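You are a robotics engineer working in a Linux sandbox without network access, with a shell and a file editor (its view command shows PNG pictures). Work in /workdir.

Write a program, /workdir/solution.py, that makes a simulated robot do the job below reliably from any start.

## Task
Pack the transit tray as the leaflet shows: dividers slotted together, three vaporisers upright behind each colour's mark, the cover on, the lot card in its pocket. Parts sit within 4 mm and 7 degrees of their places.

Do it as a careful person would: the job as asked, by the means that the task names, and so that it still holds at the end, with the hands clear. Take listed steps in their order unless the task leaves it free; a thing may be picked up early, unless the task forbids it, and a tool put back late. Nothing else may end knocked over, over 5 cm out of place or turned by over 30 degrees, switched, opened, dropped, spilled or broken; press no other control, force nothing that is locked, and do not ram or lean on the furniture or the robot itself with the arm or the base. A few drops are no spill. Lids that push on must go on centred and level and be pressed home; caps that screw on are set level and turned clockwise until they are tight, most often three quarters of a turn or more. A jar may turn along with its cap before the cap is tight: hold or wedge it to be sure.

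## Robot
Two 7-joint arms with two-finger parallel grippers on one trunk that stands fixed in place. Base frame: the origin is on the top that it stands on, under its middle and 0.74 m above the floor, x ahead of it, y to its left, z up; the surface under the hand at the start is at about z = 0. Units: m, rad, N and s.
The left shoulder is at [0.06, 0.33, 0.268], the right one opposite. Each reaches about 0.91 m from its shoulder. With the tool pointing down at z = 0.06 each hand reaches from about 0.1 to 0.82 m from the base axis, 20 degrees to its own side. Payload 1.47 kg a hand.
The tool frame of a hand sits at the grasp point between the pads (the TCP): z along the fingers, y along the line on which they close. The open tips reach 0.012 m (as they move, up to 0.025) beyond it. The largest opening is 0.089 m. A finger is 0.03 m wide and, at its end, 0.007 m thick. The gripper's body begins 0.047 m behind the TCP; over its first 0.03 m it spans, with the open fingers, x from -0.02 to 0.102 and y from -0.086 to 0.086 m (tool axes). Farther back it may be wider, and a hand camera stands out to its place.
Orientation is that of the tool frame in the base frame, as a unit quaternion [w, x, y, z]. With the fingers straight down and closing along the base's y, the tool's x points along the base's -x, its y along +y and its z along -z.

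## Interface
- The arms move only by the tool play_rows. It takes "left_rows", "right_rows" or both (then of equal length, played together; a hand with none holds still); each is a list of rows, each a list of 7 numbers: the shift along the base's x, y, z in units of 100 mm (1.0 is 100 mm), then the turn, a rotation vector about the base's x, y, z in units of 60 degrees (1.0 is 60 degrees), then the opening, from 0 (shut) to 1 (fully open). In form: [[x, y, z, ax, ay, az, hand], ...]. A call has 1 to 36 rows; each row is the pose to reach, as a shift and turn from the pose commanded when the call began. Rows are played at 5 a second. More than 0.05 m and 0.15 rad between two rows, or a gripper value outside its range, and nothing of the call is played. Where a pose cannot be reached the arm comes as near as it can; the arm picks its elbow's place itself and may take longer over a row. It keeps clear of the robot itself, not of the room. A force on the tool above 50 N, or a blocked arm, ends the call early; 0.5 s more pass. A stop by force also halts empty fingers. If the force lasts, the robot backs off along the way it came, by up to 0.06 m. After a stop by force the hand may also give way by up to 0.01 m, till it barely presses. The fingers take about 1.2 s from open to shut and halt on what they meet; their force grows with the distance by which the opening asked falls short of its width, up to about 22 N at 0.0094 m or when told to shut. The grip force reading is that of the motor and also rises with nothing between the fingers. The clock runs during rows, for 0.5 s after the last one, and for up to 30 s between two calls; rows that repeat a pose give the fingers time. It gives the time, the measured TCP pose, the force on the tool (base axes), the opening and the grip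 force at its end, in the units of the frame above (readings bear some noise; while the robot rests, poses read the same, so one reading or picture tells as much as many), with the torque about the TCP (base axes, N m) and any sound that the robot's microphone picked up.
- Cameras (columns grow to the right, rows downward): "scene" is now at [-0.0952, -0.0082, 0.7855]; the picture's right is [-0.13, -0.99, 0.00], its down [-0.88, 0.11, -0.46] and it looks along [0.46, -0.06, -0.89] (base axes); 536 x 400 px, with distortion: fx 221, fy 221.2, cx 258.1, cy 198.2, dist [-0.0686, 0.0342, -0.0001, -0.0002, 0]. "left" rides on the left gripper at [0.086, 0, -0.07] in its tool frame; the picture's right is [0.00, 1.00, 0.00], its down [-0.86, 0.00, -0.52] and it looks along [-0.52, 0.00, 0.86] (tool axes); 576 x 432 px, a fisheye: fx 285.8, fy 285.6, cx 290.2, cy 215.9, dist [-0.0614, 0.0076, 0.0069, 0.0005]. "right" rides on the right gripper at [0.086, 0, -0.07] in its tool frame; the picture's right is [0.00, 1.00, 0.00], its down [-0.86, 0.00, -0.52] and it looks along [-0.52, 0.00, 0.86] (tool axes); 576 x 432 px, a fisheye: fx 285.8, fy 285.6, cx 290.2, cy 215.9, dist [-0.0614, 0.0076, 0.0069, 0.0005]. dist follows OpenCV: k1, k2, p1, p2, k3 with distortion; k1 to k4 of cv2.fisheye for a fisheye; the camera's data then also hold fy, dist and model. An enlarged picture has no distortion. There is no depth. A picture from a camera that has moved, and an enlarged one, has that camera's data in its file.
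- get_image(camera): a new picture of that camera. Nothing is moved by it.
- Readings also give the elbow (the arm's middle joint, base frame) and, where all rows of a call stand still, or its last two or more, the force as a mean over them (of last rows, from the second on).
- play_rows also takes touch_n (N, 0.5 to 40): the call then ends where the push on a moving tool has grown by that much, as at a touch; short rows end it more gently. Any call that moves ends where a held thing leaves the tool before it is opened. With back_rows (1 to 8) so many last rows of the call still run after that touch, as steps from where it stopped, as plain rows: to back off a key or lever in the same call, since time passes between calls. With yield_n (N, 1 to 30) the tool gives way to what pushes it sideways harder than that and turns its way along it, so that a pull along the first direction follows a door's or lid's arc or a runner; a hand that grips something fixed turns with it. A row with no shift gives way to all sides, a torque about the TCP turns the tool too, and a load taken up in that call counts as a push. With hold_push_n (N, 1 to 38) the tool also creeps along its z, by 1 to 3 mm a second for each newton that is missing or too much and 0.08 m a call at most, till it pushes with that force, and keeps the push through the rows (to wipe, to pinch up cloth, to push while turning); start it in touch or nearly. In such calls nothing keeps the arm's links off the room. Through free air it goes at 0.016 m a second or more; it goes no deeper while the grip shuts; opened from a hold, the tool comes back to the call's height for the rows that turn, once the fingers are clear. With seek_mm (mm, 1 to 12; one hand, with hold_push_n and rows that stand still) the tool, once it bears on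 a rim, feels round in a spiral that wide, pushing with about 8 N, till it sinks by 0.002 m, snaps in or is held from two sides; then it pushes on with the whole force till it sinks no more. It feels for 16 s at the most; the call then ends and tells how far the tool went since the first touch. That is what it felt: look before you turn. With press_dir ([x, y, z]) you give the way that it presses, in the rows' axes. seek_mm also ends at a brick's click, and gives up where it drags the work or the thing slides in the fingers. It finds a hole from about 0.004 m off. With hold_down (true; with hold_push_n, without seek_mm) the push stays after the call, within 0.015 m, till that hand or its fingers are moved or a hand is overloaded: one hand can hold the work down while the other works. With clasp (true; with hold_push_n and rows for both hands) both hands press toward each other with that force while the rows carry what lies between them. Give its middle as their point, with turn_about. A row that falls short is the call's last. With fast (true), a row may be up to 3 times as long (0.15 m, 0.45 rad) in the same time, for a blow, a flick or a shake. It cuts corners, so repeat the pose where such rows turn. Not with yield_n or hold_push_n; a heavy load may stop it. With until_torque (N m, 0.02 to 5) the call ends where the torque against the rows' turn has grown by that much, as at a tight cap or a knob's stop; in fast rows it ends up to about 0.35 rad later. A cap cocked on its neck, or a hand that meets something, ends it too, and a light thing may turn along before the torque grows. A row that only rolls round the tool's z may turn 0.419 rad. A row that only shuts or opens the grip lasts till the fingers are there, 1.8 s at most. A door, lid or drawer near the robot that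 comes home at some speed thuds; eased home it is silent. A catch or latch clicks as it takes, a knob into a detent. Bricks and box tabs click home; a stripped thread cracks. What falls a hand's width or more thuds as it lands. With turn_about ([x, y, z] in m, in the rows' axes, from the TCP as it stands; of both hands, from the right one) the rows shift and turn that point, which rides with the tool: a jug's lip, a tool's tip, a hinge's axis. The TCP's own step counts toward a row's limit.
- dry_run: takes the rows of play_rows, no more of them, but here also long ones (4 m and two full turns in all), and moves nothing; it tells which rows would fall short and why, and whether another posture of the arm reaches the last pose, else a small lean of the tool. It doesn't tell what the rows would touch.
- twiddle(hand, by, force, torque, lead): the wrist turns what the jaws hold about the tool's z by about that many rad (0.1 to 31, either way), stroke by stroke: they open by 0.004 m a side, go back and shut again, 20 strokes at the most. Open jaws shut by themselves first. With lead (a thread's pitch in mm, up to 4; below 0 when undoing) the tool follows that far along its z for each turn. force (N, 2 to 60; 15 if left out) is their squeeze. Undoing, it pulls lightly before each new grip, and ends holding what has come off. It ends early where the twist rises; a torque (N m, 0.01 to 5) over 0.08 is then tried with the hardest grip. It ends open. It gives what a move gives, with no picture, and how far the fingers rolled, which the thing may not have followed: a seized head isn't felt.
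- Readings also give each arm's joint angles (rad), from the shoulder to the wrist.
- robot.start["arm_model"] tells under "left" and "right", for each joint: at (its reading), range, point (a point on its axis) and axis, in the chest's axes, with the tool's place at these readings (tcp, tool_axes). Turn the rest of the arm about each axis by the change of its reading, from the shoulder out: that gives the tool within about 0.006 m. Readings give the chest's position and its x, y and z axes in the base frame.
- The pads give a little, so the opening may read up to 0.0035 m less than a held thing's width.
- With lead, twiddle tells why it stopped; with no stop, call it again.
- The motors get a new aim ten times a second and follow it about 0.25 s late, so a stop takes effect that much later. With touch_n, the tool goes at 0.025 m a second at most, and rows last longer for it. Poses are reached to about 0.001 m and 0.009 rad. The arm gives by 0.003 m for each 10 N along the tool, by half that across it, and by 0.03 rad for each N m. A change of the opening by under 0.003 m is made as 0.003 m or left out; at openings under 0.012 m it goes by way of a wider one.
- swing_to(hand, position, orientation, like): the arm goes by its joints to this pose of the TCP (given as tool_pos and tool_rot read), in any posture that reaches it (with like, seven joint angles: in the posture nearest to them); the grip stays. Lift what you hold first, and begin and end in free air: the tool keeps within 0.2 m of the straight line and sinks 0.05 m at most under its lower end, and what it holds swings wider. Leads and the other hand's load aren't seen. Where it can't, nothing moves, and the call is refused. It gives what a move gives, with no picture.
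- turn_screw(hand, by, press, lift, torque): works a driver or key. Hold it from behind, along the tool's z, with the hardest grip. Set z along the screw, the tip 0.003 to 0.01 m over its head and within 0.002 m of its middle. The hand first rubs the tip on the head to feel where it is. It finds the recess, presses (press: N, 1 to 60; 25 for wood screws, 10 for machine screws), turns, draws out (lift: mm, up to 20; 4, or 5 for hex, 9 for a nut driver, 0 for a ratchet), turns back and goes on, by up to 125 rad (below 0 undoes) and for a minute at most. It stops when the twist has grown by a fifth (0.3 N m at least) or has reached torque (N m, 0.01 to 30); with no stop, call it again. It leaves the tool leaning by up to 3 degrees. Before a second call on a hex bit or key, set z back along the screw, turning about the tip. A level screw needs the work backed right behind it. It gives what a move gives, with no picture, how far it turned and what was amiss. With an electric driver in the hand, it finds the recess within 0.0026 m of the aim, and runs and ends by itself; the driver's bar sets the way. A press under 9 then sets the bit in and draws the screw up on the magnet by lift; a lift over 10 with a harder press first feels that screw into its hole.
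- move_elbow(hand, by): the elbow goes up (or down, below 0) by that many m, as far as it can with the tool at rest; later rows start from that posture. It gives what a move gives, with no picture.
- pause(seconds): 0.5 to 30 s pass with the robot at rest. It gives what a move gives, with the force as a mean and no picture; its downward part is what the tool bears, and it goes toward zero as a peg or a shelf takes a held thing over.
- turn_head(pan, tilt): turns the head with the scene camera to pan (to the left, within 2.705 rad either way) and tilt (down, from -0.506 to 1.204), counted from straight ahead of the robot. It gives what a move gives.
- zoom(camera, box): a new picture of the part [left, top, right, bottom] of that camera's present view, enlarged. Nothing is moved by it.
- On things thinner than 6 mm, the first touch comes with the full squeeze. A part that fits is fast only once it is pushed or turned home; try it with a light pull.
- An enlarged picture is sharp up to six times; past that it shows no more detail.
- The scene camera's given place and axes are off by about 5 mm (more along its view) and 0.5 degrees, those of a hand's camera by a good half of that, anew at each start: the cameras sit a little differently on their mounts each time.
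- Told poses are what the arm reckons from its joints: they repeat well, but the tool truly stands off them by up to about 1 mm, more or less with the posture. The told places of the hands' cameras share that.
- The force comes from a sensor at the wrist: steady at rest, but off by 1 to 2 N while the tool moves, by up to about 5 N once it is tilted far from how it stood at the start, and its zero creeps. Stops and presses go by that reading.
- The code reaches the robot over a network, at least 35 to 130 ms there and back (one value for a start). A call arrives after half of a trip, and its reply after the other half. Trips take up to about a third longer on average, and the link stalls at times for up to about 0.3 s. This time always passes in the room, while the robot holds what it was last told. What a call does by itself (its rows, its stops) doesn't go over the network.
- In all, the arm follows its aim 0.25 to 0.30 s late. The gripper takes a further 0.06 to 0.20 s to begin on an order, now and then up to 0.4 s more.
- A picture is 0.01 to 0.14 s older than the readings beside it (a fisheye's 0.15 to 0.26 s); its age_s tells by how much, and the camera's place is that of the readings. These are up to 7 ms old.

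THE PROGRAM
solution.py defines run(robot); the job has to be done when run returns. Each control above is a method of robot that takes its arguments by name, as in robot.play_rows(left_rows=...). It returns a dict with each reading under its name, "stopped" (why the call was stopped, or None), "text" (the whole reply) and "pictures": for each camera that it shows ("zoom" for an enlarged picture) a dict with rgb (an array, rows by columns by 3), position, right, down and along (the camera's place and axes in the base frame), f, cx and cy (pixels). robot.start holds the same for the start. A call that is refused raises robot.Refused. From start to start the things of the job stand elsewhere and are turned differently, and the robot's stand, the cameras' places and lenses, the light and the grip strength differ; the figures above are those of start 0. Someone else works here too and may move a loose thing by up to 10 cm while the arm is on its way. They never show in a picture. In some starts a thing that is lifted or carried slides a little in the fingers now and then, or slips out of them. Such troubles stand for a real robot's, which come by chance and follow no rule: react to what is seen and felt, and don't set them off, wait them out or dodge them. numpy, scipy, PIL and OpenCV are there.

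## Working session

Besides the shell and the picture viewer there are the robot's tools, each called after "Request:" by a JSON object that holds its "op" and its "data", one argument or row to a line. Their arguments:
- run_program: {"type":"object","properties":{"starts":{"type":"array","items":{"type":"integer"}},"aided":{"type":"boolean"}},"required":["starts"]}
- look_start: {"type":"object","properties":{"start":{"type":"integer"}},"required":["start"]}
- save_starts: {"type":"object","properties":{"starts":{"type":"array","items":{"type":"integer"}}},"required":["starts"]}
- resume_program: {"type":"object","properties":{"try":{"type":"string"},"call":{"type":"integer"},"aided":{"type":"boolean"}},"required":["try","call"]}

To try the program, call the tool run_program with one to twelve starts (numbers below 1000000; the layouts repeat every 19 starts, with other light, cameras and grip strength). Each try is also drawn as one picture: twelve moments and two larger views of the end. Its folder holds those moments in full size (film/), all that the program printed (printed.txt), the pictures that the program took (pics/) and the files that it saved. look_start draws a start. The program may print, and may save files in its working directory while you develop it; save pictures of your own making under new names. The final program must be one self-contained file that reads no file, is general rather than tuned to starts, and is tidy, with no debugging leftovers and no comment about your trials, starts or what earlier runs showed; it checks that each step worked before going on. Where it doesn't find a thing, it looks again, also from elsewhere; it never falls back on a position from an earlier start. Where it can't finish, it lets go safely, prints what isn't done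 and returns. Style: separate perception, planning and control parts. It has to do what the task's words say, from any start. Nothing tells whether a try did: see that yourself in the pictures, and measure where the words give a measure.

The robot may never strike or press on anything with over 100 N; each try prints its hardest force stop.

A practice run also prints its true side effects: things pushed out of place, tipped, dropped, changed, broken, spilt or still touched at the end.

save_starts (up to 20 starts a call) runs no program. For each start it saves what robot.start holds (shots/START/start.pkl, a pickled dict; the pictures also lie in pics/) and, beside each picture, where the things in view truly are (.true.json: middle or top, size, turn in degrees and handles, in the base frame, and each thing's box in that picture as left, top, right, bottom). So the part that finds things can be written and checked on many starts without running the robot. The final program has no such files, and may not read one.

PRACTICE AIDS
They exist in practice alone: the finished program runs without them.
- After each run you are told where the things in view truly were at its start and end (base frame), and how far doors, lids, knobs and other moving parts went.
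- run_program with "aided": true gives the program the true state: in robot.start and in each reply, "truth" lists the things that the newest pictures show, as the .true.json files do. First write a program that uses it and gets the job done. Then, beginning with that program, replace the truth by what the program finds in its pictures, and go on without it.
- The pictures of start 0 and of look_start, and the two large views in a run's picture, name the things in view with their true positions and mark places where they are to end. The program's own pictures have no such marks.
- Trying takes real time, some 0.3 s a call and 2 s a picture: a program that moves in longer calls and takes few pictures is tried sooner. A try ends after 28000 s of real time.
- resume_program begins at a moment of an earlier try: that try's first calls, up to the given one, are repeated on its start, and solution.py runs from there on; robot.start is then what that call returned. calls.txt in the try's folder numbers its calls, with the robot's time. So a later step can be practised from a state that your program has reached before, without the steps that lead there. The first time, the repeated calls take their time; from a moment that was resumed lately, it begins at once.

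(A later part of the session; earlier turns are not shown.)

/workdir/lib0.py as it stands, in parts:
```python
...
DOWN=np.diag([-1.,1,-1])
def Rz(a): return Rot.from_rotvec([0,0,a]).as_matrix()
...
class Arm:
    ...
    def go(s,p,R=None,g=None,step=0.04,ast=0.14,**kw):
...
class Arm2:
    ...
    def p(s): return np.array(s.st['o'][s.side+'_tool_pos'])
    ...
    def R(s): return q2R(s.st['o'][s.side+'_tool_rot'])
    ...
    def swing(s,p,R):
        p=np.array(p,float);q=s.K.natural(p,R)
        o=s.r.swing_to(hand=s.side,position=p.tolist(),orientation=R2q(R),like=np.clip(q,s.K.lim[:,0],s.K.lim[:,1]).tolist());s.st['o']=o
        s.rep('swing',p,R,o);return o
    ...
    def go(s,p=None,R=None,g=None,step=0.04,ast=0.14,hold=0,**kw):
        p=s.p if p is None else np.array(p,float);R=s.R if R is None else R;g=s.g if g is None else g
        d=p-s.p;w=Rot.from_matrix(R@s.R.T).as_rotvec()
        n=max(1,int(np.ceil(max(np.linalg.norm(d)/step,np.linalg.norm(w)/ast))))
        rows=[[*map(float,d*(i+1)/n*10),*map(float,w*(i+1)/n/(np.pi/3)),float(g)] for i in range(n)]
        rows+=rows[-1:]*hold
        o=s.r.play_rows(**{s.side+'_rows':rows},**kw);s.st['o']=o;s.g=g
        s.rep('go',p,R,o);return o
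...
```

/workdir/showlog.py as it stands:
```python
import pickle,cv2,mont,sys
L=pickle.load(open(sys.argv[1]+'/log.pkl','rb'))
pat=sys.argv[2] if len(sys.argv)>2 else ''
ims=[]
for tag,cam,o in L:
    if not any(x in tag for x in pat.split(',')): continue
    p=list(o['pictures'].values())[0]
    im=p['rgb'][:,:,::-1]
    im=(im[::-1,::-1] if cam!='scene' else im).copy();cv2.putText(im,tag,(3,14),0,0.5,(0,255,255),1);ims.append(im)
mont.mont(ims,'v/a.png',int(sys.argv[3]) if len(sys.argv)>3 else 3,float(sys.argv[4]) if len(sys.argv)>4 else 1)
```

```bash
cd /workdir && cut -c1-230 runs/005_start0/printed.txt | head -70; head -12 runs/005_start0/calls.txt; python3 - <<'E'
import pickle
L=pickle.load(open('runs/005_start0/log.pkl','rb'))
print(L[0][2]['state']['text']); print(L[0][2]['text'])
st=pickle.load(open('shots/0/start.pkl','rb'))
print(st['text']);print(st['arm_model'])
E
```

```text
swing left t 3.1 err [-0.7  0.6  0.4] [-0. -4.  6.] q [-0.443 -0.714 -0.016  2.297 -0.009  1.555 -0.45 ] F [0.3, -0.2, -0.3] w 0.0888 0.0 None
swing right t 4.3 err [-0.3  0.7  0. ] [-4.  2.  2.] q [ 8.710e-01 -3.910e-01  2.000e-03  2.450e+00 -2.000e-03  1.087e+00
 -2.340e+00] F [0.1, 0.1, 0.2] w 0.0888 0.0 None
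go right t 5.1 err [ 0.8 -0.9  0. ] [6. 2. 0.] q [ 0.871 -0.4   -0.007  2.457  0.003  1.079 -2.349] F [0.2, 0.1, 0.2] w 0.0888 0.1 None
go right t 6.0 err [-0.3  0.3 -0.2] [-4. -6.  2.] q [ 0.871 -0.396  0.003  2.454 -0.005  1.082 -2.335] F [0.1, 0.1, 0.2] w 0.0888 0.0 None
go right t 10.2 err [-0.2  0.   0.1] [-1. -1. -3.] q [ 0.609 -0.407  0.239  2.452  0.103  1.089 -0.855] F [0.1, -0.1, 0.2] w 0.0888 0.1 None
go right t 11.0 err [-0.2  0.   0. ] [-1. -1. -0.] q [ 0.609 -0.407  0.239  2.452  0.103  1.089 -0.859] F [0.1, 0.0, 0.0] w 0.0888 0.1 None
go right t 15.2 err [ 0.1  0.  -0.1] [ 0. -2. -2.] q [ 0.332 -0.45   0.485  2.449  0.227  1.107  0.604] F [0.2, 0.2, 0.0] w 0.0888 0.0 None
go right t 16.1 err [ 0.  -0.2  0.2] [ 0. -2.  0.] q [ 0.333 -0.452  0.485  2.449  0.227  1.107  0.602] F [0.0, -0.1, 0.1] w 0.0888 0.1 None
go right t 20.3 err [ 0.4 -0.5  0. ] [ 0.  0. -2.] q [ 0.021 -0.552  0.745  2.435  0.398  1.162  2.025] F [0.2, 0.3, 0.0] w 0.0888 0.1 None
go right t 21.1 err [-0.6  0.6 -0.1] [-1.  1.  2.] q [ 0.024 -0.55   0.747  2.435  0.398  1.162  2.026] F [0.0, 0.1, 0.1] w 0.0888 0.1 None
swing right t 26.2 err [ 0.2 -0.5 -0.6] [-0.  3.  2.] q [ 0.855 -0.159  0.082  2.487  0.021  0.815 -0.721] F [0.2, -0.1, 0.4] w 0.0888 0.0 None
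swing right t 31.5 err [ 0.3 -0.2  0. ] [ 3. -3. -2.] q [ 0.747 -0.382  0.049  2.69   0.023  0.829  2.279] F [0.1, 0.3, 0.4] w 0.0888 0.1 None
swing right t 35.0 err [-0.6  0.  -0.6] [-2. -4.  0.] q [ 0.939 -0.349  0.021  2.663  0.005  0.826  0.885] F [0.0, 0.0, 0.2] w 0.0888 0.1 None
swing right t 40.8 err [-0.2 -0.3 -0.6] [ 4.  0. -4.] q [ 7.700e-01 -3.070e-01 -3.000e-03  2.150e+00  2.000e-03  1.299e+00
 -2.442e+00] F [-0.3, 0.1, -0.1] w 0.0888 0.0 None
swing right t 48.0 err [-0.6 -0.1 -0.4] [ 0. -3. -2.] q [ 0.691 -0.766  0.051  2.471  0.033  1.433  2.225] F [0.3, 0.1, 0.2] w 0.0888 0.1 None
swing right t 55.3 err [-0.1  0.4 -0.2] [ 4.  1. -5.] q [ 0.103 -0.611  0.009  2.436  0.009  1.316 -2.506] F [0.1, 0.2, 0.0] w 0.0888 0.1 None
swing right t 58.5 err [-0.4  0.2 -0.4] [-4. -1. -1.] q [ 0.187 -0.716  0.     2.557 -0.003  1.299 -1.382] F [0.2, -0.1, -0.1] w 0.0888 0.0 None
swing right t 60.8 err [-0.4  0.1  0.2] [-6. -0. -0.] q [ 3.890e-01 -6.040e-01  2.000e-03  2.662e+00 -3.000e-03  1.086e+00
 -1.178e+00] F [-0.3, -0.2, -0.1] w 0.0888 0.0 None
swing right t 64.3 err [ 0.  -0.1  0.4] [4. 2. 2.] q [ 0.171 -0.927  0.003  2.66   0.007  1.41   0.169] F [0.3, 0.2, -0.2] w 0.0888 0.0 None
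go right t 66.5 err [-0.1 -0.2 -0.5] [2. 2. 0.] q [ 0.157 -0.819 -0.024  2.412 -0.012  1.55   0.138] F [-0.3, 0.1, -0.2] w 0.0888 0.0 None
swing right t 68.0 err [ 0.2 -0.9  0.3] [ 4. -0.  0.] q [-0.443 -0.707 -0.016  2.293 -0.007  1.557 -0.456] F [0.0, -0.3, 0.0] w 0.0888 0.0 None
swing left t 70.8 err [-0.2 -0.5 -0.2] [ 2. -4. -2.] q [ 0.967 -0.045  0.082  2.117  0.     1.07  -2.025] F [-0.1, -0.2, -0.4] w 0.0888 0.0 None
go left t 71.6 err [ 0.2  0.  -0.1] [ 2. -2.  0.] q [ 9.650e-01 -4.500e-02  8.200e-02  2.117e+00  2.000e-03  1.070e+00
 -2.025e+00] F [-0.1, -0.3, -0.4] w 0.0888 0.0 None
go left t 72.4 err [0.4 1.  0.5] [-6.  8.  0.] q [ 0.963 -0.051  0.077  2.121  0.016  1.07  -2.039] F [-0.1, -0.1, 0.0] w 0.0888 0.0 None
go left t 76.6 err [-0.5 -0.1  0.2] [4. 2. 2.] q [ 0.904 -0.045  0.143  2.114  0.007  1.075 -0.456] F [0.1, -0.1, -0.4] w 0.0888 0.0 None
go left t 77.5 err [ 0.4 -0.2 -0.9] [ 4.  2. -0.] q [ 0.904 -0.042  0.141  2.114  0.007  1.073 -0.459] F [-0.1, 0.1, -0.4] w 0.0888 0.0 None
go left t 81.7 err [-0.1 -0.1  0. ] [ 0. -6.  0.] q [ 0.845 -0.049  0.202  2.121  0.007  1.066  1.114] F [0.4, -0.6, 0.0] w 0.0888 0.1 None
go left t 82.5 err [-0.1 -0.3  0. ] [ 0. -6. -4.] q [ 0.845 -0.049  0.202  2.119  0.007  1.068  1.11 ] F [0.1, -0.4, -0.1] w 0.0888 0.0 None
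go left t 86.7 err [0.  0.3 0.4] [-4.  1.  8.] q [ 0.784 -0.051  0.258  2.121  0.019  1.068  2.679] F [0.4, -0.1, -0.4] w 0.0888 0.0 None
go left t 87.5 err [-0.1  0.3  0.1] [-4.  1. -6.] q [ 0.785 -0.051  0.258  2.121  0.019  1.068  2.669] F [0.4, -0.2, -0.5] w 0.0888 0.0 None
swing left t 89.9 err [ 0.8  0.4 -0.6] [-3.  3. -3.] q [ 0.754 -0.054  0.239  2.374  0.023  0.819  2.613] F [0.2, -0.2, -0.3] w 0.0888 0.1 None
swing left t 95.3 err [-0.3 -0.3  0.2] [-3.  3.  2.] q [ 1.063  0.159  0.023  2.114  0.     0.867 -0.414] F [0.0, -0.2, -0.3] w 0.0888 0.0 None
swing left t 99.0 err [0.  0.3 0.2] [-2. -2.  4.] q [ 1.108e+00 -2.000e-03  9.000e-03  2.313e+00  0.000e+00  8.270e-01
  1.190e+00] F [0.2, -0.2, -0.5] w 0.0888 0.1 None
swing left t 104.8 err [-0.1  0.1 -0.2] [-2.  2.  0.] q [ 9.490e-01  2.000e-03 -3.000e-03  1.833e+00  2.000e-03  1.307e+00
 -2.126e+00] F [-0.1, -0.2, -0.2] w 0.0888 0.1 None
swing left t 108.8 err [-0.1  0.   0.1] [ 3.  3. -2.] q [ 1.091  0.131  0.112  1.676 -0.014  1.339 -0.298] F [0.1, 0.0, -0.1] w 0.0888 0.0 None
swing left t 112.8 err [-0.3  0.6 -0.4] [-4. -4.  6.] q [-0.105 -0.81   0.009  2.351  0.01   1.599  1.478] F [0.2, -0.6, -0.2] w 0.0888 0.0 None
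swing right t 116.8 err [-0.7  0.2  0.2] [ 1. -1.  6.] q [ 0.691 -0.236  0.054  2.08   0.012  1.293  2.307] F [-0.2, 0.0, 0.1] w 0.0888 0.0 None
[0.36       0.17352834 0.41098039] [[ 0.00000000e+00  1.00000000e+00 -2.00965272e-17]
 [ 5.68309654e-01  6.30950463e-17 -8.22814765e-01]
 [-8.22814765e-01 -2.02373092e-16 -5.68309654e-01]]
swing left t 118.5 err [-0.2 -0.4  0.2] [-0.  0. -3.] q [-0.237 -0.574 -0.01   2.37   0.812  1.604  1.241] F [-0.1, 0.3, 0.7] w 0.0888 0.0 None
grip right t 121.7 err [0. 0. 0.] [0. 0. 0.] q [ 0.689 -0.237  0.054  2.082  0.014  1.293  2.311] F [-0.2, 0.1, -0.1] w 0.0269 0.0 None
grip right t 124.6 err [0. 0. 0.] [0. 0. 0.] q [ 0.689 -0.237  0.054  2.082  0.014  1.293  2.311] F [-0.1, 0.0, -0.2] w 0.0 17.8 None
swing right t 129.6 err [-0.1  0.   0.1] [ 0.  0. -2.] q [ 7.470e-01 -2.320e-01  3.000e-03  2.079e+00  2.000e-03  1.295e+00
  7.500e-01] F [-0.2, 0.3, 0.2] w 0.0 17.3 None
grip right t 134.5 err [0. 0. 0.] [0. 0. 0.] q [ 7.470e-01 -2.320e-01  3.000e-03  2.079e+00  2.000e-03  1.295e+00
  7.520e-01] F [-0.3, 0.1, 0.1] w 0.0883 0.1 None
1 3.1 s swing_to
2 4.3 s swing_to
3 5.1 s play_rows
4 6.0 s play_rows
5 7.0 s pause
6 7.2 s zoom
7 10.2 s play_rows
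8 11.0 s play_rows
9 12.1 s pause
10 12.2 s zoom
11 15.2 s play_rows
12 16.1 s play_rows
time_s: 7.0
left_tool_pos: [0.2994, 0.4505, 0.3505]
left_tool_rot: [0.0, 1.0, 0.002, 0.002]
left_force: [0.2, -0.2, -0.3]
left_mean force: [0.2, -0.24, -0.18]
left_wrist_torque: [0.04, 0.01, 0.0]
left_grip_width: 0.0888
left_grasp_force: 0.1
left_joint angles: [-0.442, -0.714, -0.016, 2.297, -0.009, 1.555, -0.45]
left_elbow: [-0.0779, 0.2661, 0.5239]
right_tool_pos: [0.2856, -0.0616, 0.2198]
right_tool_rot: [0.003, -0.036, 0.999, -0.002]
right_force: [0.2, 0.0, 0.2]
right_mean force: [0.06, 0.07, 0.12]
right_wrist_torque: [0.0, 0.03, 0.0]
right_grip_width: 0.0888
right_grasp_force: 0.1
right_joint angles: [0.871, -0.396, 0.003, 2.454, -0.005, 1.082, -2.335]
right_elbow: [0.0181, -0.379, 0.559]
chest position: [-0.0001, 0.0001, 0.2679]
chest axes: [[1.0, 0.0, 0.0], [0.0, 1.0, 0.0], [0.0, 0.0, 1.0]]
head pan, tilt: [-0.126, 1.093]
2.10 times; it has an f, cx and cy of its own
time_s: 0.0
left_tool_pos: [0.3759, 0.2708, 0.3515]
left_tool_rot: [0.0, -0.001, 1.0, 0.0]
left_force: [0.0, 0.0, 0.0]
left_wrist_torque: [0.0, 0.0, 0.0]
left_grip_width: 0.0888
left_grasp_force: 0.0
left_joint angles: [1.087, -0.698, -0.604, 2.157, -0.374, 1.587, -2.545]
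left_elbow: [0.014, 0.4811, 0.5199]
right_tool_pos: [0.3784, -0.0988, 0.302]
right_tool_rot: [0.0, -0.001, 1.0, 0.0]
right_force: [0.0, 0.0, 0.0]
right_wrist_torque: [0.0, 0.0, 0.0]
right_grip_width: 0.0888
right_grasp_force: 0.1
right_joint angles: [0.853, -0.297, -0.197, 2.126, -0.059, 1.307, -2.461]
right_elbow: [0.044, -0.3643, 0.5631]
chest position: [-0.0001, 0.0001, 0.2679]
chest axes: [[1.0, 0.0004, 0.0], [-0.0004, 1.0, 0.0], [0.0, 0.0, 1.0]]
head pan, tilt: [-0.126, 1.093]
{'left': {'at': [1.08786, -0.69761, -0.60353, 2.15723, -0.3735, 1.58668, -2.54434], 'range': [[-3.05433, 3.05433], [-2.02458, 2.05949], [-3.05433, 3.05433], [-0.05236, 3.15905], [-3.05433, 3.05433], [-1.65806, 3.10669], [-3.05433, 3.05433]], 'point': [[0.06, 0.33, 0.0], [0.06, 0.33, 0.0], [-0.0274, 0.4967, 0.2246], [0.0144, 0.4812, 0.2523], [0.3128, 0.3132, 0.3302], [0.3128, 0.3132, 0.3302], [0.3757, 0.2706, 0.2332]], 'axis': [[0.0, 0.0, -1.0], [0.8856, 0.4644, 0.0], [0.2983, -0.5689, -0.7664], [0.5272, 0.7676, -0.3646], [-0.8278, 0.5607, -0.0165], [0.5608, 0.828, 0.0002], [-0.0006, 0.0002, 1.0]], 'slides': [False, False, False, False, False, False, False], 'tcp': [0.3758, 0.2706, 0.0834], 'tool_axes': [[-1.0, -0.0019, -0.0006], [-0.0019, 1.0, -0.0002], [0.0006, -0.0002, -1.0]]}, 'right': {'at': [0.85382, -0.29618, -0.19652, 2.12581, -0.05934, 1.30673, -2.46161], 'range': [[-3.05433, 3.05433], [-2.02458, 2.05949], [-3.05433, 3.05433], [-0.05236, 3.15905], [-3.05433, 3.05433], [-1.65806, 3.10669], [-3.05433, 3.05433]], 'point': [[0.06, -0.33, 0.0], [0.06, -0.33, 0.0], [0.0038, -0.3945, 0.2803], [0.0439, -0.3641, 0.2953], [0.3194, -0.1468, 0.2807], [0.3194, -0.1468, 0.2807], [0.3784, -0.0989, 0.1838]], 'axis': [[0.0, 0.0, 1.0], [-0.7537, 0.6572, 0.0], [-0.1918, -0.22, 0.9564], [-0.6165, 0.7853,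 0.057], [0.7501, 0.6078, -0.2606], [-0.6296, 0.7769, -0.0003], [0.0005, 0.0, -1.0]], 'slides': [False, False, False, False, False, False, False], 'tcp': [0.3785, -0.0989, 0.034], 'tool_axes': [[-1.0, -0.0009, -0.0005], [-0.0009, 1.0, 0.0], [0.0005, 0.0, -1.0]]}}
```

```bash
cd /workdir && python3 showlog.py runs/005_start0 "cover,grip,cal_0.22_4,cal2_[0.286, -0.02" 5 0.6
```

```text
(no output)
```

View /workdir/v/a.png

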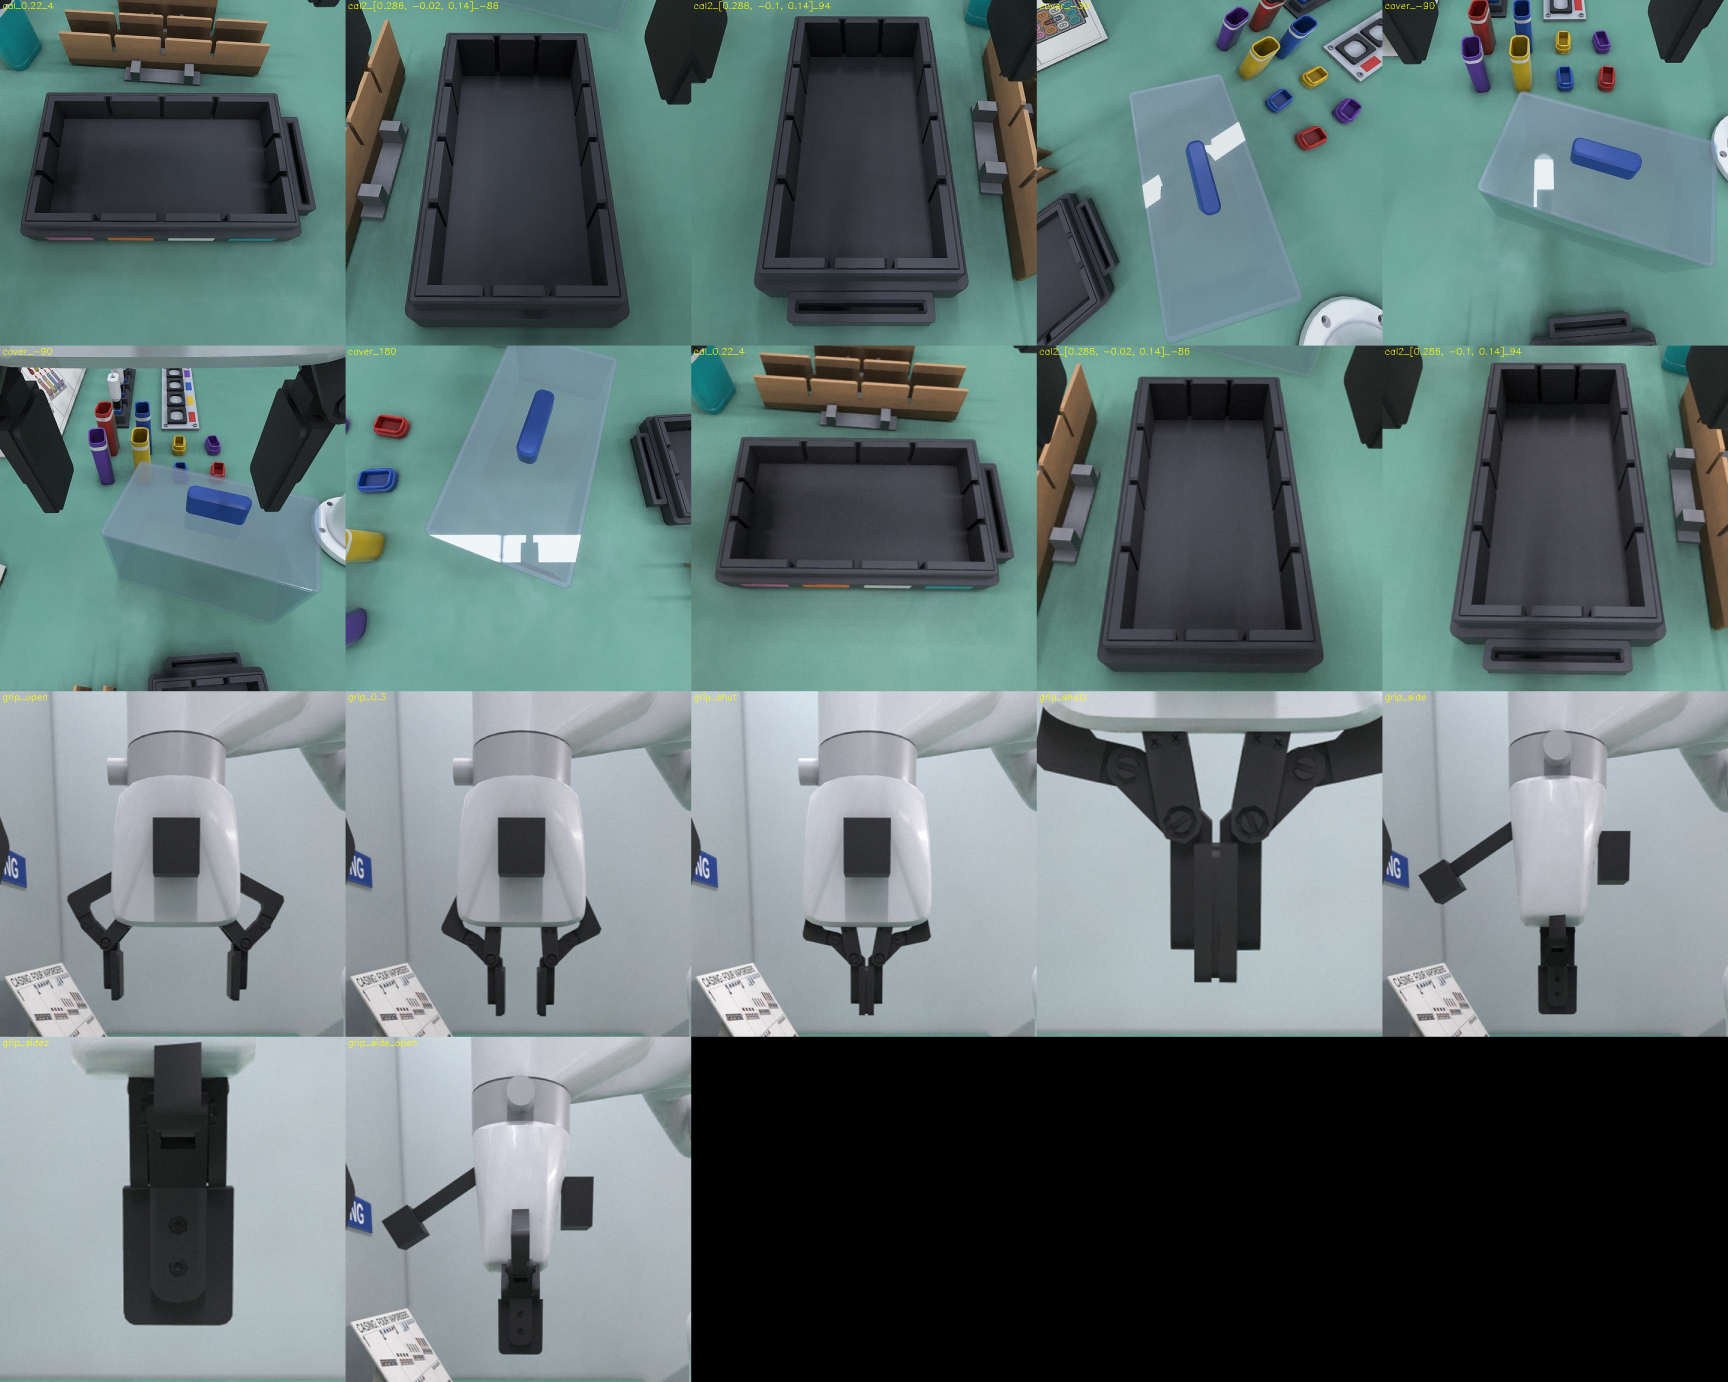

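```bash
cd /workdir && df -h . | tail -1; ls runs/005_start0 runs/005_start0/pics | head -30; cat runs/005_start0/pics/$(ls runs/005_start0/pics | grep json | grep -v true | sed -n 5p); du -sh runs/*; nproc
cp solution.py explore1.py
cat lib0.py > solution.py
cat >> solution.py <<'E'
def run(robot):
    st={'o':robot.start};L=Arm2(robot,'left',st);R=Arm2(robot,'right',st);log=[]
    Q=Rz(np.pi)@DOWN
    def look(a):
        o=robot.get_image(camera=a.side);log.append((a.side,o['pictures'][a.side],{k:v for k,v in st['o'].items() if k!='pictures'}))
    try:
        for a in(L,R):
            if a.p[2]<0.33: a.go([a.p[0],a.p[1],0.34])
        R.swing([0.40,-0.42,0.34],Q);look(R)
        R.swing([0.27,-0.42,0.34],Q);look(R)
        for p in([0.40,0.06],[0.25,0.06],[0.27,0.28],[0.40,0.28]):
            L.swing(p+[0.34],Q);look(L)
        for p in([0.25,-0.16],[0.40,-0.16]):
            R.swing(p+[0.34],Q);look(R)
    finally:
        pickle.dump(log,open('log.pkl','wb'))
E
```

```text
/dev/vda        252G  1.6G   80G   2% /
runs/005_start0:
calls.txt
film
film.png
log.pkl
pics
printed.txt
solution.py

runs/005_start0/pics:
000_left.json
000_left.png
000_right.json
000_right.png
000_scene.json
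000_scene.png
007_zoom.json
007_zoom.png
012_zoom.json
012_zoom.png
017_zoom.json
017_zoom.png
022_zoom.json
022_zoom.png
026_zoom.json
026_zoom.png
030_zoom.json
030_zoom.png
033_zoom.json
033_zoom.png
{"position": [0.281, 0.0236, 0.2889], "right": [0.9976, 0.0693, 0.0015], "down": [0.0585, -0.8534, 0.5179], "along": [0.0372, -0.5166, -0.8554], "f": 678.7, "cx": 286.9, "cy": 485.2, "age_s": 0.171}1.1M	runs/002_start1
8.1M	runs/003_start0
32M	runs/004_start0
45M	runs/005_start0
2
```

Request:
{"op": "run_program", "data": {
  "starts": [0,1,3,4,6,9,13,14,15,16,17,5]
}}

```text
start 0: the program ran to its end; ended at 19 s after 17 calls; force stops 0; side effects: none; picture: runs/006_start0/film.png
truly, at the start (base frame, m): transit tray middle [0.286, -0.068, 0.019], turned -86.0 degrees; long divider middle [0.379, -0.056, 0.027], turned -91.0 degrees; long divider middle [0.403, -0.057, 0.027], turned -91.0 degrees; short divider middle [0.427, -0.057, 0.027], turned -91.0 degrees; short divider middle [0.451, -0.057, 0.027], turned -91.0 degrees; short divider middle [0.475, -0.057, 0.027], turned -91.0 degrees; lot card middle [0.499, -0.058, 0.03], turned -91.0 degrees; pink vaporiser middle [0.5, 0.184, 0.055], turned -63.0 degrees; pink vaporiser middle [0.354, 0.175, 0.055], turned -67.0 degrees; pink vaporiser middle [0.12, 0.176, 0.055], turned -114.0 degrees; orange vaporiser middle [0.431, 0.159, 0.055], turned -120.0 degrees; orange vaporiser middle [0.13, 0.044, 0.055], turned -59.0 degrees; orange vaporiser middle [0.127, 0.111, 0.055], turned 14.0 degrees; white vaporiser middle [0.217, 0.146, 0.055], turned -90.0 degrees; white vaporiser middle [0.492, 0.028, 0.055], turned -108.0 degrees; white vaporiser middle [0.473, 0.094, 0.055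], turned -88.0 degrees
truly, at the end (base frame, m): transit tray middle [0.286, -0.068, 0.019], turned -86.0 degrees; long divider middle [0.379, -0.056, 0.027], turned -91.0 degrees; long divider middle [0.403, -0.057, 0.027], turned -91.0 degrees; short divider middle [0.427, -0.057, 0.027], turned -91.0 degrees; short divider middle [0.451, -0.057, 0.027], turned -91.0 degrees; short divider middle [0.475, -0.057, 0.027], turned -91.0 degrees; lot card middle [0.499, -0.058, 0.03], turned -91.0 degrees; pink vaporiser middle [0.5, 0.184, 0.055], turned -63.0 degrees; pink vaporiser middle [0.354, 0.175, 0.055], turned -67.0 degrees; pink vaporiser middle [0.12, 0.176, 0.055], turned -114.0 degrees; orange vaporiser middle [0.431, 0.159, 0.055], turned -120.0 degrees; orange vaporiser middle [0.13, 0.044, 0.055], turned -59.0 degrees; orange vaporiser middle [0.127, 0.111, 0.055], turned 14.0 degrees; white vaporiser middle [0.217, 0.146, 0.055], turned -90.0 degrees; white vaporiser middle [0.492, 0.028, 0.055], turned -108.0 degrees; white vaporiser middle [0.473, 0.094, 0.055], turned -88.0 degrees
go right t 0.8 err [-0.3 -0.3  0.2] [ 2. -2. -0.] q [ 0.853 -0.298 -0.19   2.019 -0.056  1.414 -2.463] F [0.1, 0.0, 0.1] w 0.0888 0.0 None
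swing right t 4.1 err [-0.4 -0.1  0.2] [ 4. -2. -2.] q [-0.241 -0.431 -0.016  2.136 -0.003  1.435 -0.253] F [0.0, 0.3, -0.1] w 0.0888 0.0 None
swing right t 5.6 err [-0.3  0.1 -0.3] [ 2. -4.  0.] q [-4.050e-01 -8.620e-01 -2.000e-03  2.403e+00  2.000e-03  1.599e+00
 -4.050e-01] F [0.1, 0.0, 0.4] w 0.0888 0.1 None
swing left t 10.1 err [-0.3 -0.1 -0.3] [ 2. -0.  4.] q [ 0.696 -0.152 -0.023  1.885 -0.003  1.408  0.679] F [-0.2, 0.1, 0.0] w 0.0888 0.0 None
swing left t 11.6 err [-0.5 -0.3 -0.1] [ 2. -2.  4.] q [ 0.937 -0.503  0.017  2.192  0.007  1.454  0.955] F [0.2, -0.3, -0.3] w 0.0888 0.1 None
swing left t 13.3 err [-0.3  0.5  0. ] [-2. -2.  4.] q [ 0.222 -0.906  0.005  2.419  0.005  1.627  0.227] F [-0.1, -0.4, 0.1] w 0.0888 0.0 None
swing left t 14.9 err [0.4 0.3 0.3] [2. 2. 2.] q [ 1.430e-01 -4.540e-01  2.000e-03  2.152e+00  0.000e+00  1.445e+00
  1.470e-01] F [0.2, -0.2, 0.1] w 0.0888 0.2 None
swing right t 17.1 err [-0.2  0.3  0.4] [ 2. -4.  0.] q [ 0.705 -0.768  0.017  2.356  0.012  1.55   0.717] F [-0.1, -0.1, 0.2] w 0.0888 0.0 None
swing right t 18.6 err [0.3 0.3 0.1] [0. 2. 0.] q [ 0.476 -0.33  -0.01   2.053 -0.003  1.421  0.466] F [-0.3, 0.2, 0.4] w 0.0888 0.1 None

start 1: the program ran to its end; ended at 21 s after 18 calls; force stops 0; side effects: none; picture: runs/006_start1/film.png
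truly, at the start (base frame, m): transit tray middle [0.227, -0.054, 0.019], turned -101.0 degrees; long divider middle [0.332, -0.07, 0.027], turned -90.0 degrees; long divider middle [0.356, -0.07, 0.027], turned -90.0 degrees; short divider middle [0.38, -0.07, 0.027], turned -90.0 degrees; short divider middle [0.404, -0.07, 0.027], turned -90.0 degrees; short divider middle [0.428, -0.07, 0.027], turned -90.0 degrees; lot card middle [0.452, -0.07, 0.03], turned -90.0 degrees; pink vaporiser middle [0.403, 0.273, 0.055], turned -90.0 degrees; pink vaporiser middle [0.309, 0.175, 0.055], turned -96.0 degrees; pink vaporiser middle [0.083, 0.121, 0.055], turned -129.0 degrees; orange vaporiser middle [0.433, 0.101, 0.055], turned -61.0 degrees; orange vaporiser middle [0.202, 0.099, 0.055], turned -71.0 degrees; orange vaporiser middle [0.14, 0.168, 0.055], turned -87.0 degrees; white vaporiser middle [0.232, 0.18, 0.055], turned -94.0 degrees; white vaporiser middle [0.392, 0.027, 0.055], turned -77.0 degrees; white vaporiser middle [0.303, 0.117, 0.055], turned -96.0 degrees
truly, at the end (base frame, m): transit tray middle [0.227, -0.054, 0.019], turned -101.0 degrees; long divider middle [0.332, -0.07, 0.027], turned -90.0 degrees; long divider middle [0.356, -0.07, 0.027], turned -90.0 degrees; short divider middle [0.38, -0.07, 0.027], turned -90.0 degrees; short divider middle [0.404, -0.07, 0.027], turned -90.0 degrees; short divider middle [0.428, -0.07, 0.027], turned -90.0 degrees; lot card middle [0.452, -0.07, 0.03], turned -90.0 degrees; pink vaporiser middle [0.403, 0.273, 0.055], turned -90.0 degrees; pink vaporiser middle [0.309, 0.175, 0.055], turned -96.0 degrees; pink vaporiser middle [0.083, 0.121, 0.055], turned -129.0 degrees; orange vaporiser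 middle [0.433, 0.101, 0.055], turned -61.0 degrees; orange vaporiser middle [0.202, 0.099, 0.055], turned -71.0 degrees; orange vaporiser middle [0.14, 0.168, 0.055], turned -87.0 degrees; white vaporiser middle [0.232, 0.18, 0.055], turned -94.0 degrees; white vaporiser middle [0.392, 0.027, 0.055], turned -77.0 degrees; white vaporiser middle [0.303, 0.117, 0.055], turned -96.0 degrees
go left t 0.8 err [ 0.1 -0.4  0.3] [-0. -2. -0.] q [ 1.253 -0.768 -0.693  2.175 -0.461  1.602 -2.445] F [-0.2, 0.0, -0.8] w 0.0889 0.0 None
go right t 2.2 err [ 0.1  0.  -0.2] [0. 0. 0.] q [-1.799 -0.391  1.536  1.662  0.393  1.499  2.845] F [-0.1, 0.0, 0.2] w 0.0889 0.0 None
swing right t 6.5 err [ 0.1  0.1 -0.1] [ 4.  4. -2.] q [-0.248 -0.426 -0.009  2.131  0.     1.438 -0.257] F [0.0, -0.1, -0.1] w 0.0889 0.0 None
swing right t 7.9 err [-0.2 -0.6  0. ] [ 6. -0. -4.] q [-0.401 -0.857 -0.005  2.398  0.     1.602 -0.401] F [0.0, -0.3, 0.2] w 0.0889 0.1 None
swing left t 12.3 err [ 0.  -0.4  0.3] [ 0.  4. -2.] q [ 0.675 -0.148 -0.003  1.88   0.     1.414  0.67 ] F [0.1, -0.1, -0.6] w 0.0889 0.0 None
swing left t 13.9 err [-0.6  0.  -0.6] [ 2. -0. -4.] q [ 0.946 -0.503  0.009  2.192  0.005  1.452  0.951] F [-0.1, 0.2, -0.4] w 0.0889 0.1 None
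swing left t 15.6 err [ 0.   0.7 -0.1] [-4.  4. -2.] q [ 2.220e-01 -9.020e-01  2.000e-03  2.419e+00  5.000e-03  1.627e+00
  2.220e-01] F [-0.1, -0.1, -0.4] w 0.0889 0.0 None
swing left t 17.8 err [-0.7 -0.1  0.1] [ 0.  4. -4.] q [ 0.141 -0.456  0.003  2.155  0.003  1.445  0.141] F [-0.1, -0.2, -0.4] w 0.0889 0.1 None
swing right t 19.9 err [-0.1 -0.1  0.3] [ 0.  2. -4.] q [ 0.709 -0.764  0.012  2.353  0.01   1.553  0.721] F [0.3, -0.1, 0.0] w 0.0889 0.0 None
swing right t 21.3 err [ 0.6 -0.4  0.1] [ 2.  6. -4.] q [ 0.48  -0.328 -0.017  2.051  0.     1.422  0.466] F [-0.1, -0.3, 0.0] w 0.0889 0.1 None

start 3: the program ran to its end; ended at 20 s after 18 calls; force stops 0; side effects: none; picture: runs/006_start3/film.png
truly, at the start (base frame, m): transit tray middle [0.241, -0.108, 0.019], turned 60.0 degrees; long divider middle [0.377, -0.137, 0.027], turned -80.0 degrees; long divider middle [0.4, -0.133, 0.027], turned -80.0 degrees; short divider middle [0.424, -0.128, 0.027], turned -80.0 degrees; short divider middle [0.447, -0.124, 0.027], turned -80.0 degrees; short divider middle [0.471, -0.12, 0.027], turned -80.0 degrees; lot card middle [0.495, -0.115, 0.03], turned -80.0 degrees; pink vaporiser middle [0.448, 0.269, 0.055], turned -124.0 degrees; pink vaporiser middle [0.367, 0.17, 0.055], turned -72.0 degrees; pink vaporiser middle [0.186, 0.211, 0.055], turned -117.0 degrees; orange vaporiser middle [0.434, 0.184, 0.055], turned -96.0 degrees; orange vaporiser middle [0.188, 0.12, 0.055], turned -74.0 degrees; orange vaporiser middle [0.22, 0.045, 0.055], turned -74.0 degrees; white vaporiser middle [0.27, 0.161, 0.055], turned -111.0 degrees; white vaporiser middle [0.357, 0.101, 0.055], turned -83.0 degrees; white vaporiser middle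 [0.407, 0.053, 0.055], turned -99.0 degrees
truly, at the end (base frame, m): transit tray middle [0.241, -0.108, 0.019], turned 60.0 degrees; long divider middle [0.377, -0.137, 0.027], turned -80.0 degrees; long divider middle [0.4, -0.133, 0.027], turned -80.0 degrees; short divider middle [0.424, -0.128, 0.027], turned -80.0 degrees; short divider middle [0.447, -0.124, 0.027], turned -80.0 degrees; short divider middle [0.471, -0.12, 0.027], turned -80.0 degrees; lot card middle [0.495, -0.115, 0.03], turned -80.0 degrees; pink vaporiser middle [0.448, 0.269, 0.055], turned -124.0 degrees; pink vaporiser middle [0.367, 0.17, 0.055], turned -72.0 degrees; pink vaporiser middle [0.186, 0.211, 0.055], turned -117.0 degrees; orange vaporiser middle [0.434, 0.184, 0.055], turned -96.0 degrees; orange vaporiser middle [0.188, 0.12, 0.055], turned -74.0 degrees; orange vaporiser middle [0.22, 0.045, 0.055], turned -74.0 degrees; white vaporiser middle [0.27, 0.161, 0.055], turned -111.0 degrees; white vaporiser middle [0.357, 0.101, 0.055], turned -83.0 degrees; white vaporiser middle [0.407, 0.053, 0.055], turned -99.0 degrees
go left t 1.0 err [-0.1  0.1 -0.2] [ 0. -2. -2.] q [ 0.642 -0.443 -0.283  2.129 -0.12   1.438 -2.74 ] F [-0.1, -0.1, -0.2] w 0.0888 0.1 None
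go right t 2.0 err [-0.3 -0.1  0. ] [ 0. -2.  0.] q [ 1.422 -0.471 -0.817  2.004 -0.34   1.478 -2.445] F [-0.3, -0.1, 0.2] w 0.0888 0.1 None
swing right t 5.2 err [0.1 0.2 0. ] [ 4.  4. -2.] q [-2.460e-01 -4.260e-01 -1.200e-02  2.131e+00 -2.000e-03  1.440e+00
 -2.550e-01] F [-0.2, 0.0, -0.1] w 0.0888 0.1 None
swing right t 6.5 err [ 0.1 -0.3 -0.2] [ 4. -0.  0.] q [-0.403 -0.857 -0.003  2.4    0.     1.6   -0.407] F [0.0, -0.2, 0.1] w 0.0888 0.0 None
swing left t 11.2 err [ 0.1 -0.1  0. ] [ 4. -0.  4.] q [ 0.588 -0.15   0.077  1.883  0.009  1.41   0.665] F [-0.2, 0.1, 0.1] w 0.0888 0.2 None
swing left t 13.2 err [ 0.8 -0.2 -0.1] [ 2. -0.  2.] q [ 0.937 -0.499  0.016  2.187  0.005  1.454  0.951] F [0.1, 0.0, 0.0] w 0.0888 0.0 None
swing left t 14.9 err [ 0.8  0.  -0.1] [ 2. -2.  2.] q [ 0.223 -0.902  0.005  2.419  0.003  1.623  0.23 ] F [-0.4, 0.0, -0.1] w 0.0888 0.1 None
swing left t 17.0 err [-0.9  0.2  0. ] [ 4. -2.  2.] q [ 0.138 -0.461  0.009  2.159  0.     1.442  0.147] F [-0.5, 0.2, 0.0] w 0.0888 0.1 None
swing right t 19.1 err [0.1 0.7 0.3] [-6.  0.  0.] q [ 0.709 -0.759  0.017  2.351  0.009  1.555  0.721] F [0.1, -0.1, -0.1] w 0.0888 0.1 None
swing right t 20.4 err [ 0.8  0.1 -0.4] [2. 2. 0.] q [ 0.482 -0.328 -0.017  2.053 -0.003  1.421  0.466] F [0.0, 0.0, 0.0] w 0.0888 0.0 None

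start 4: the program ran to its end; ended at 20 s after 18 calls; force stops 0; side effects: none; picture: runs/006_start4/film.png
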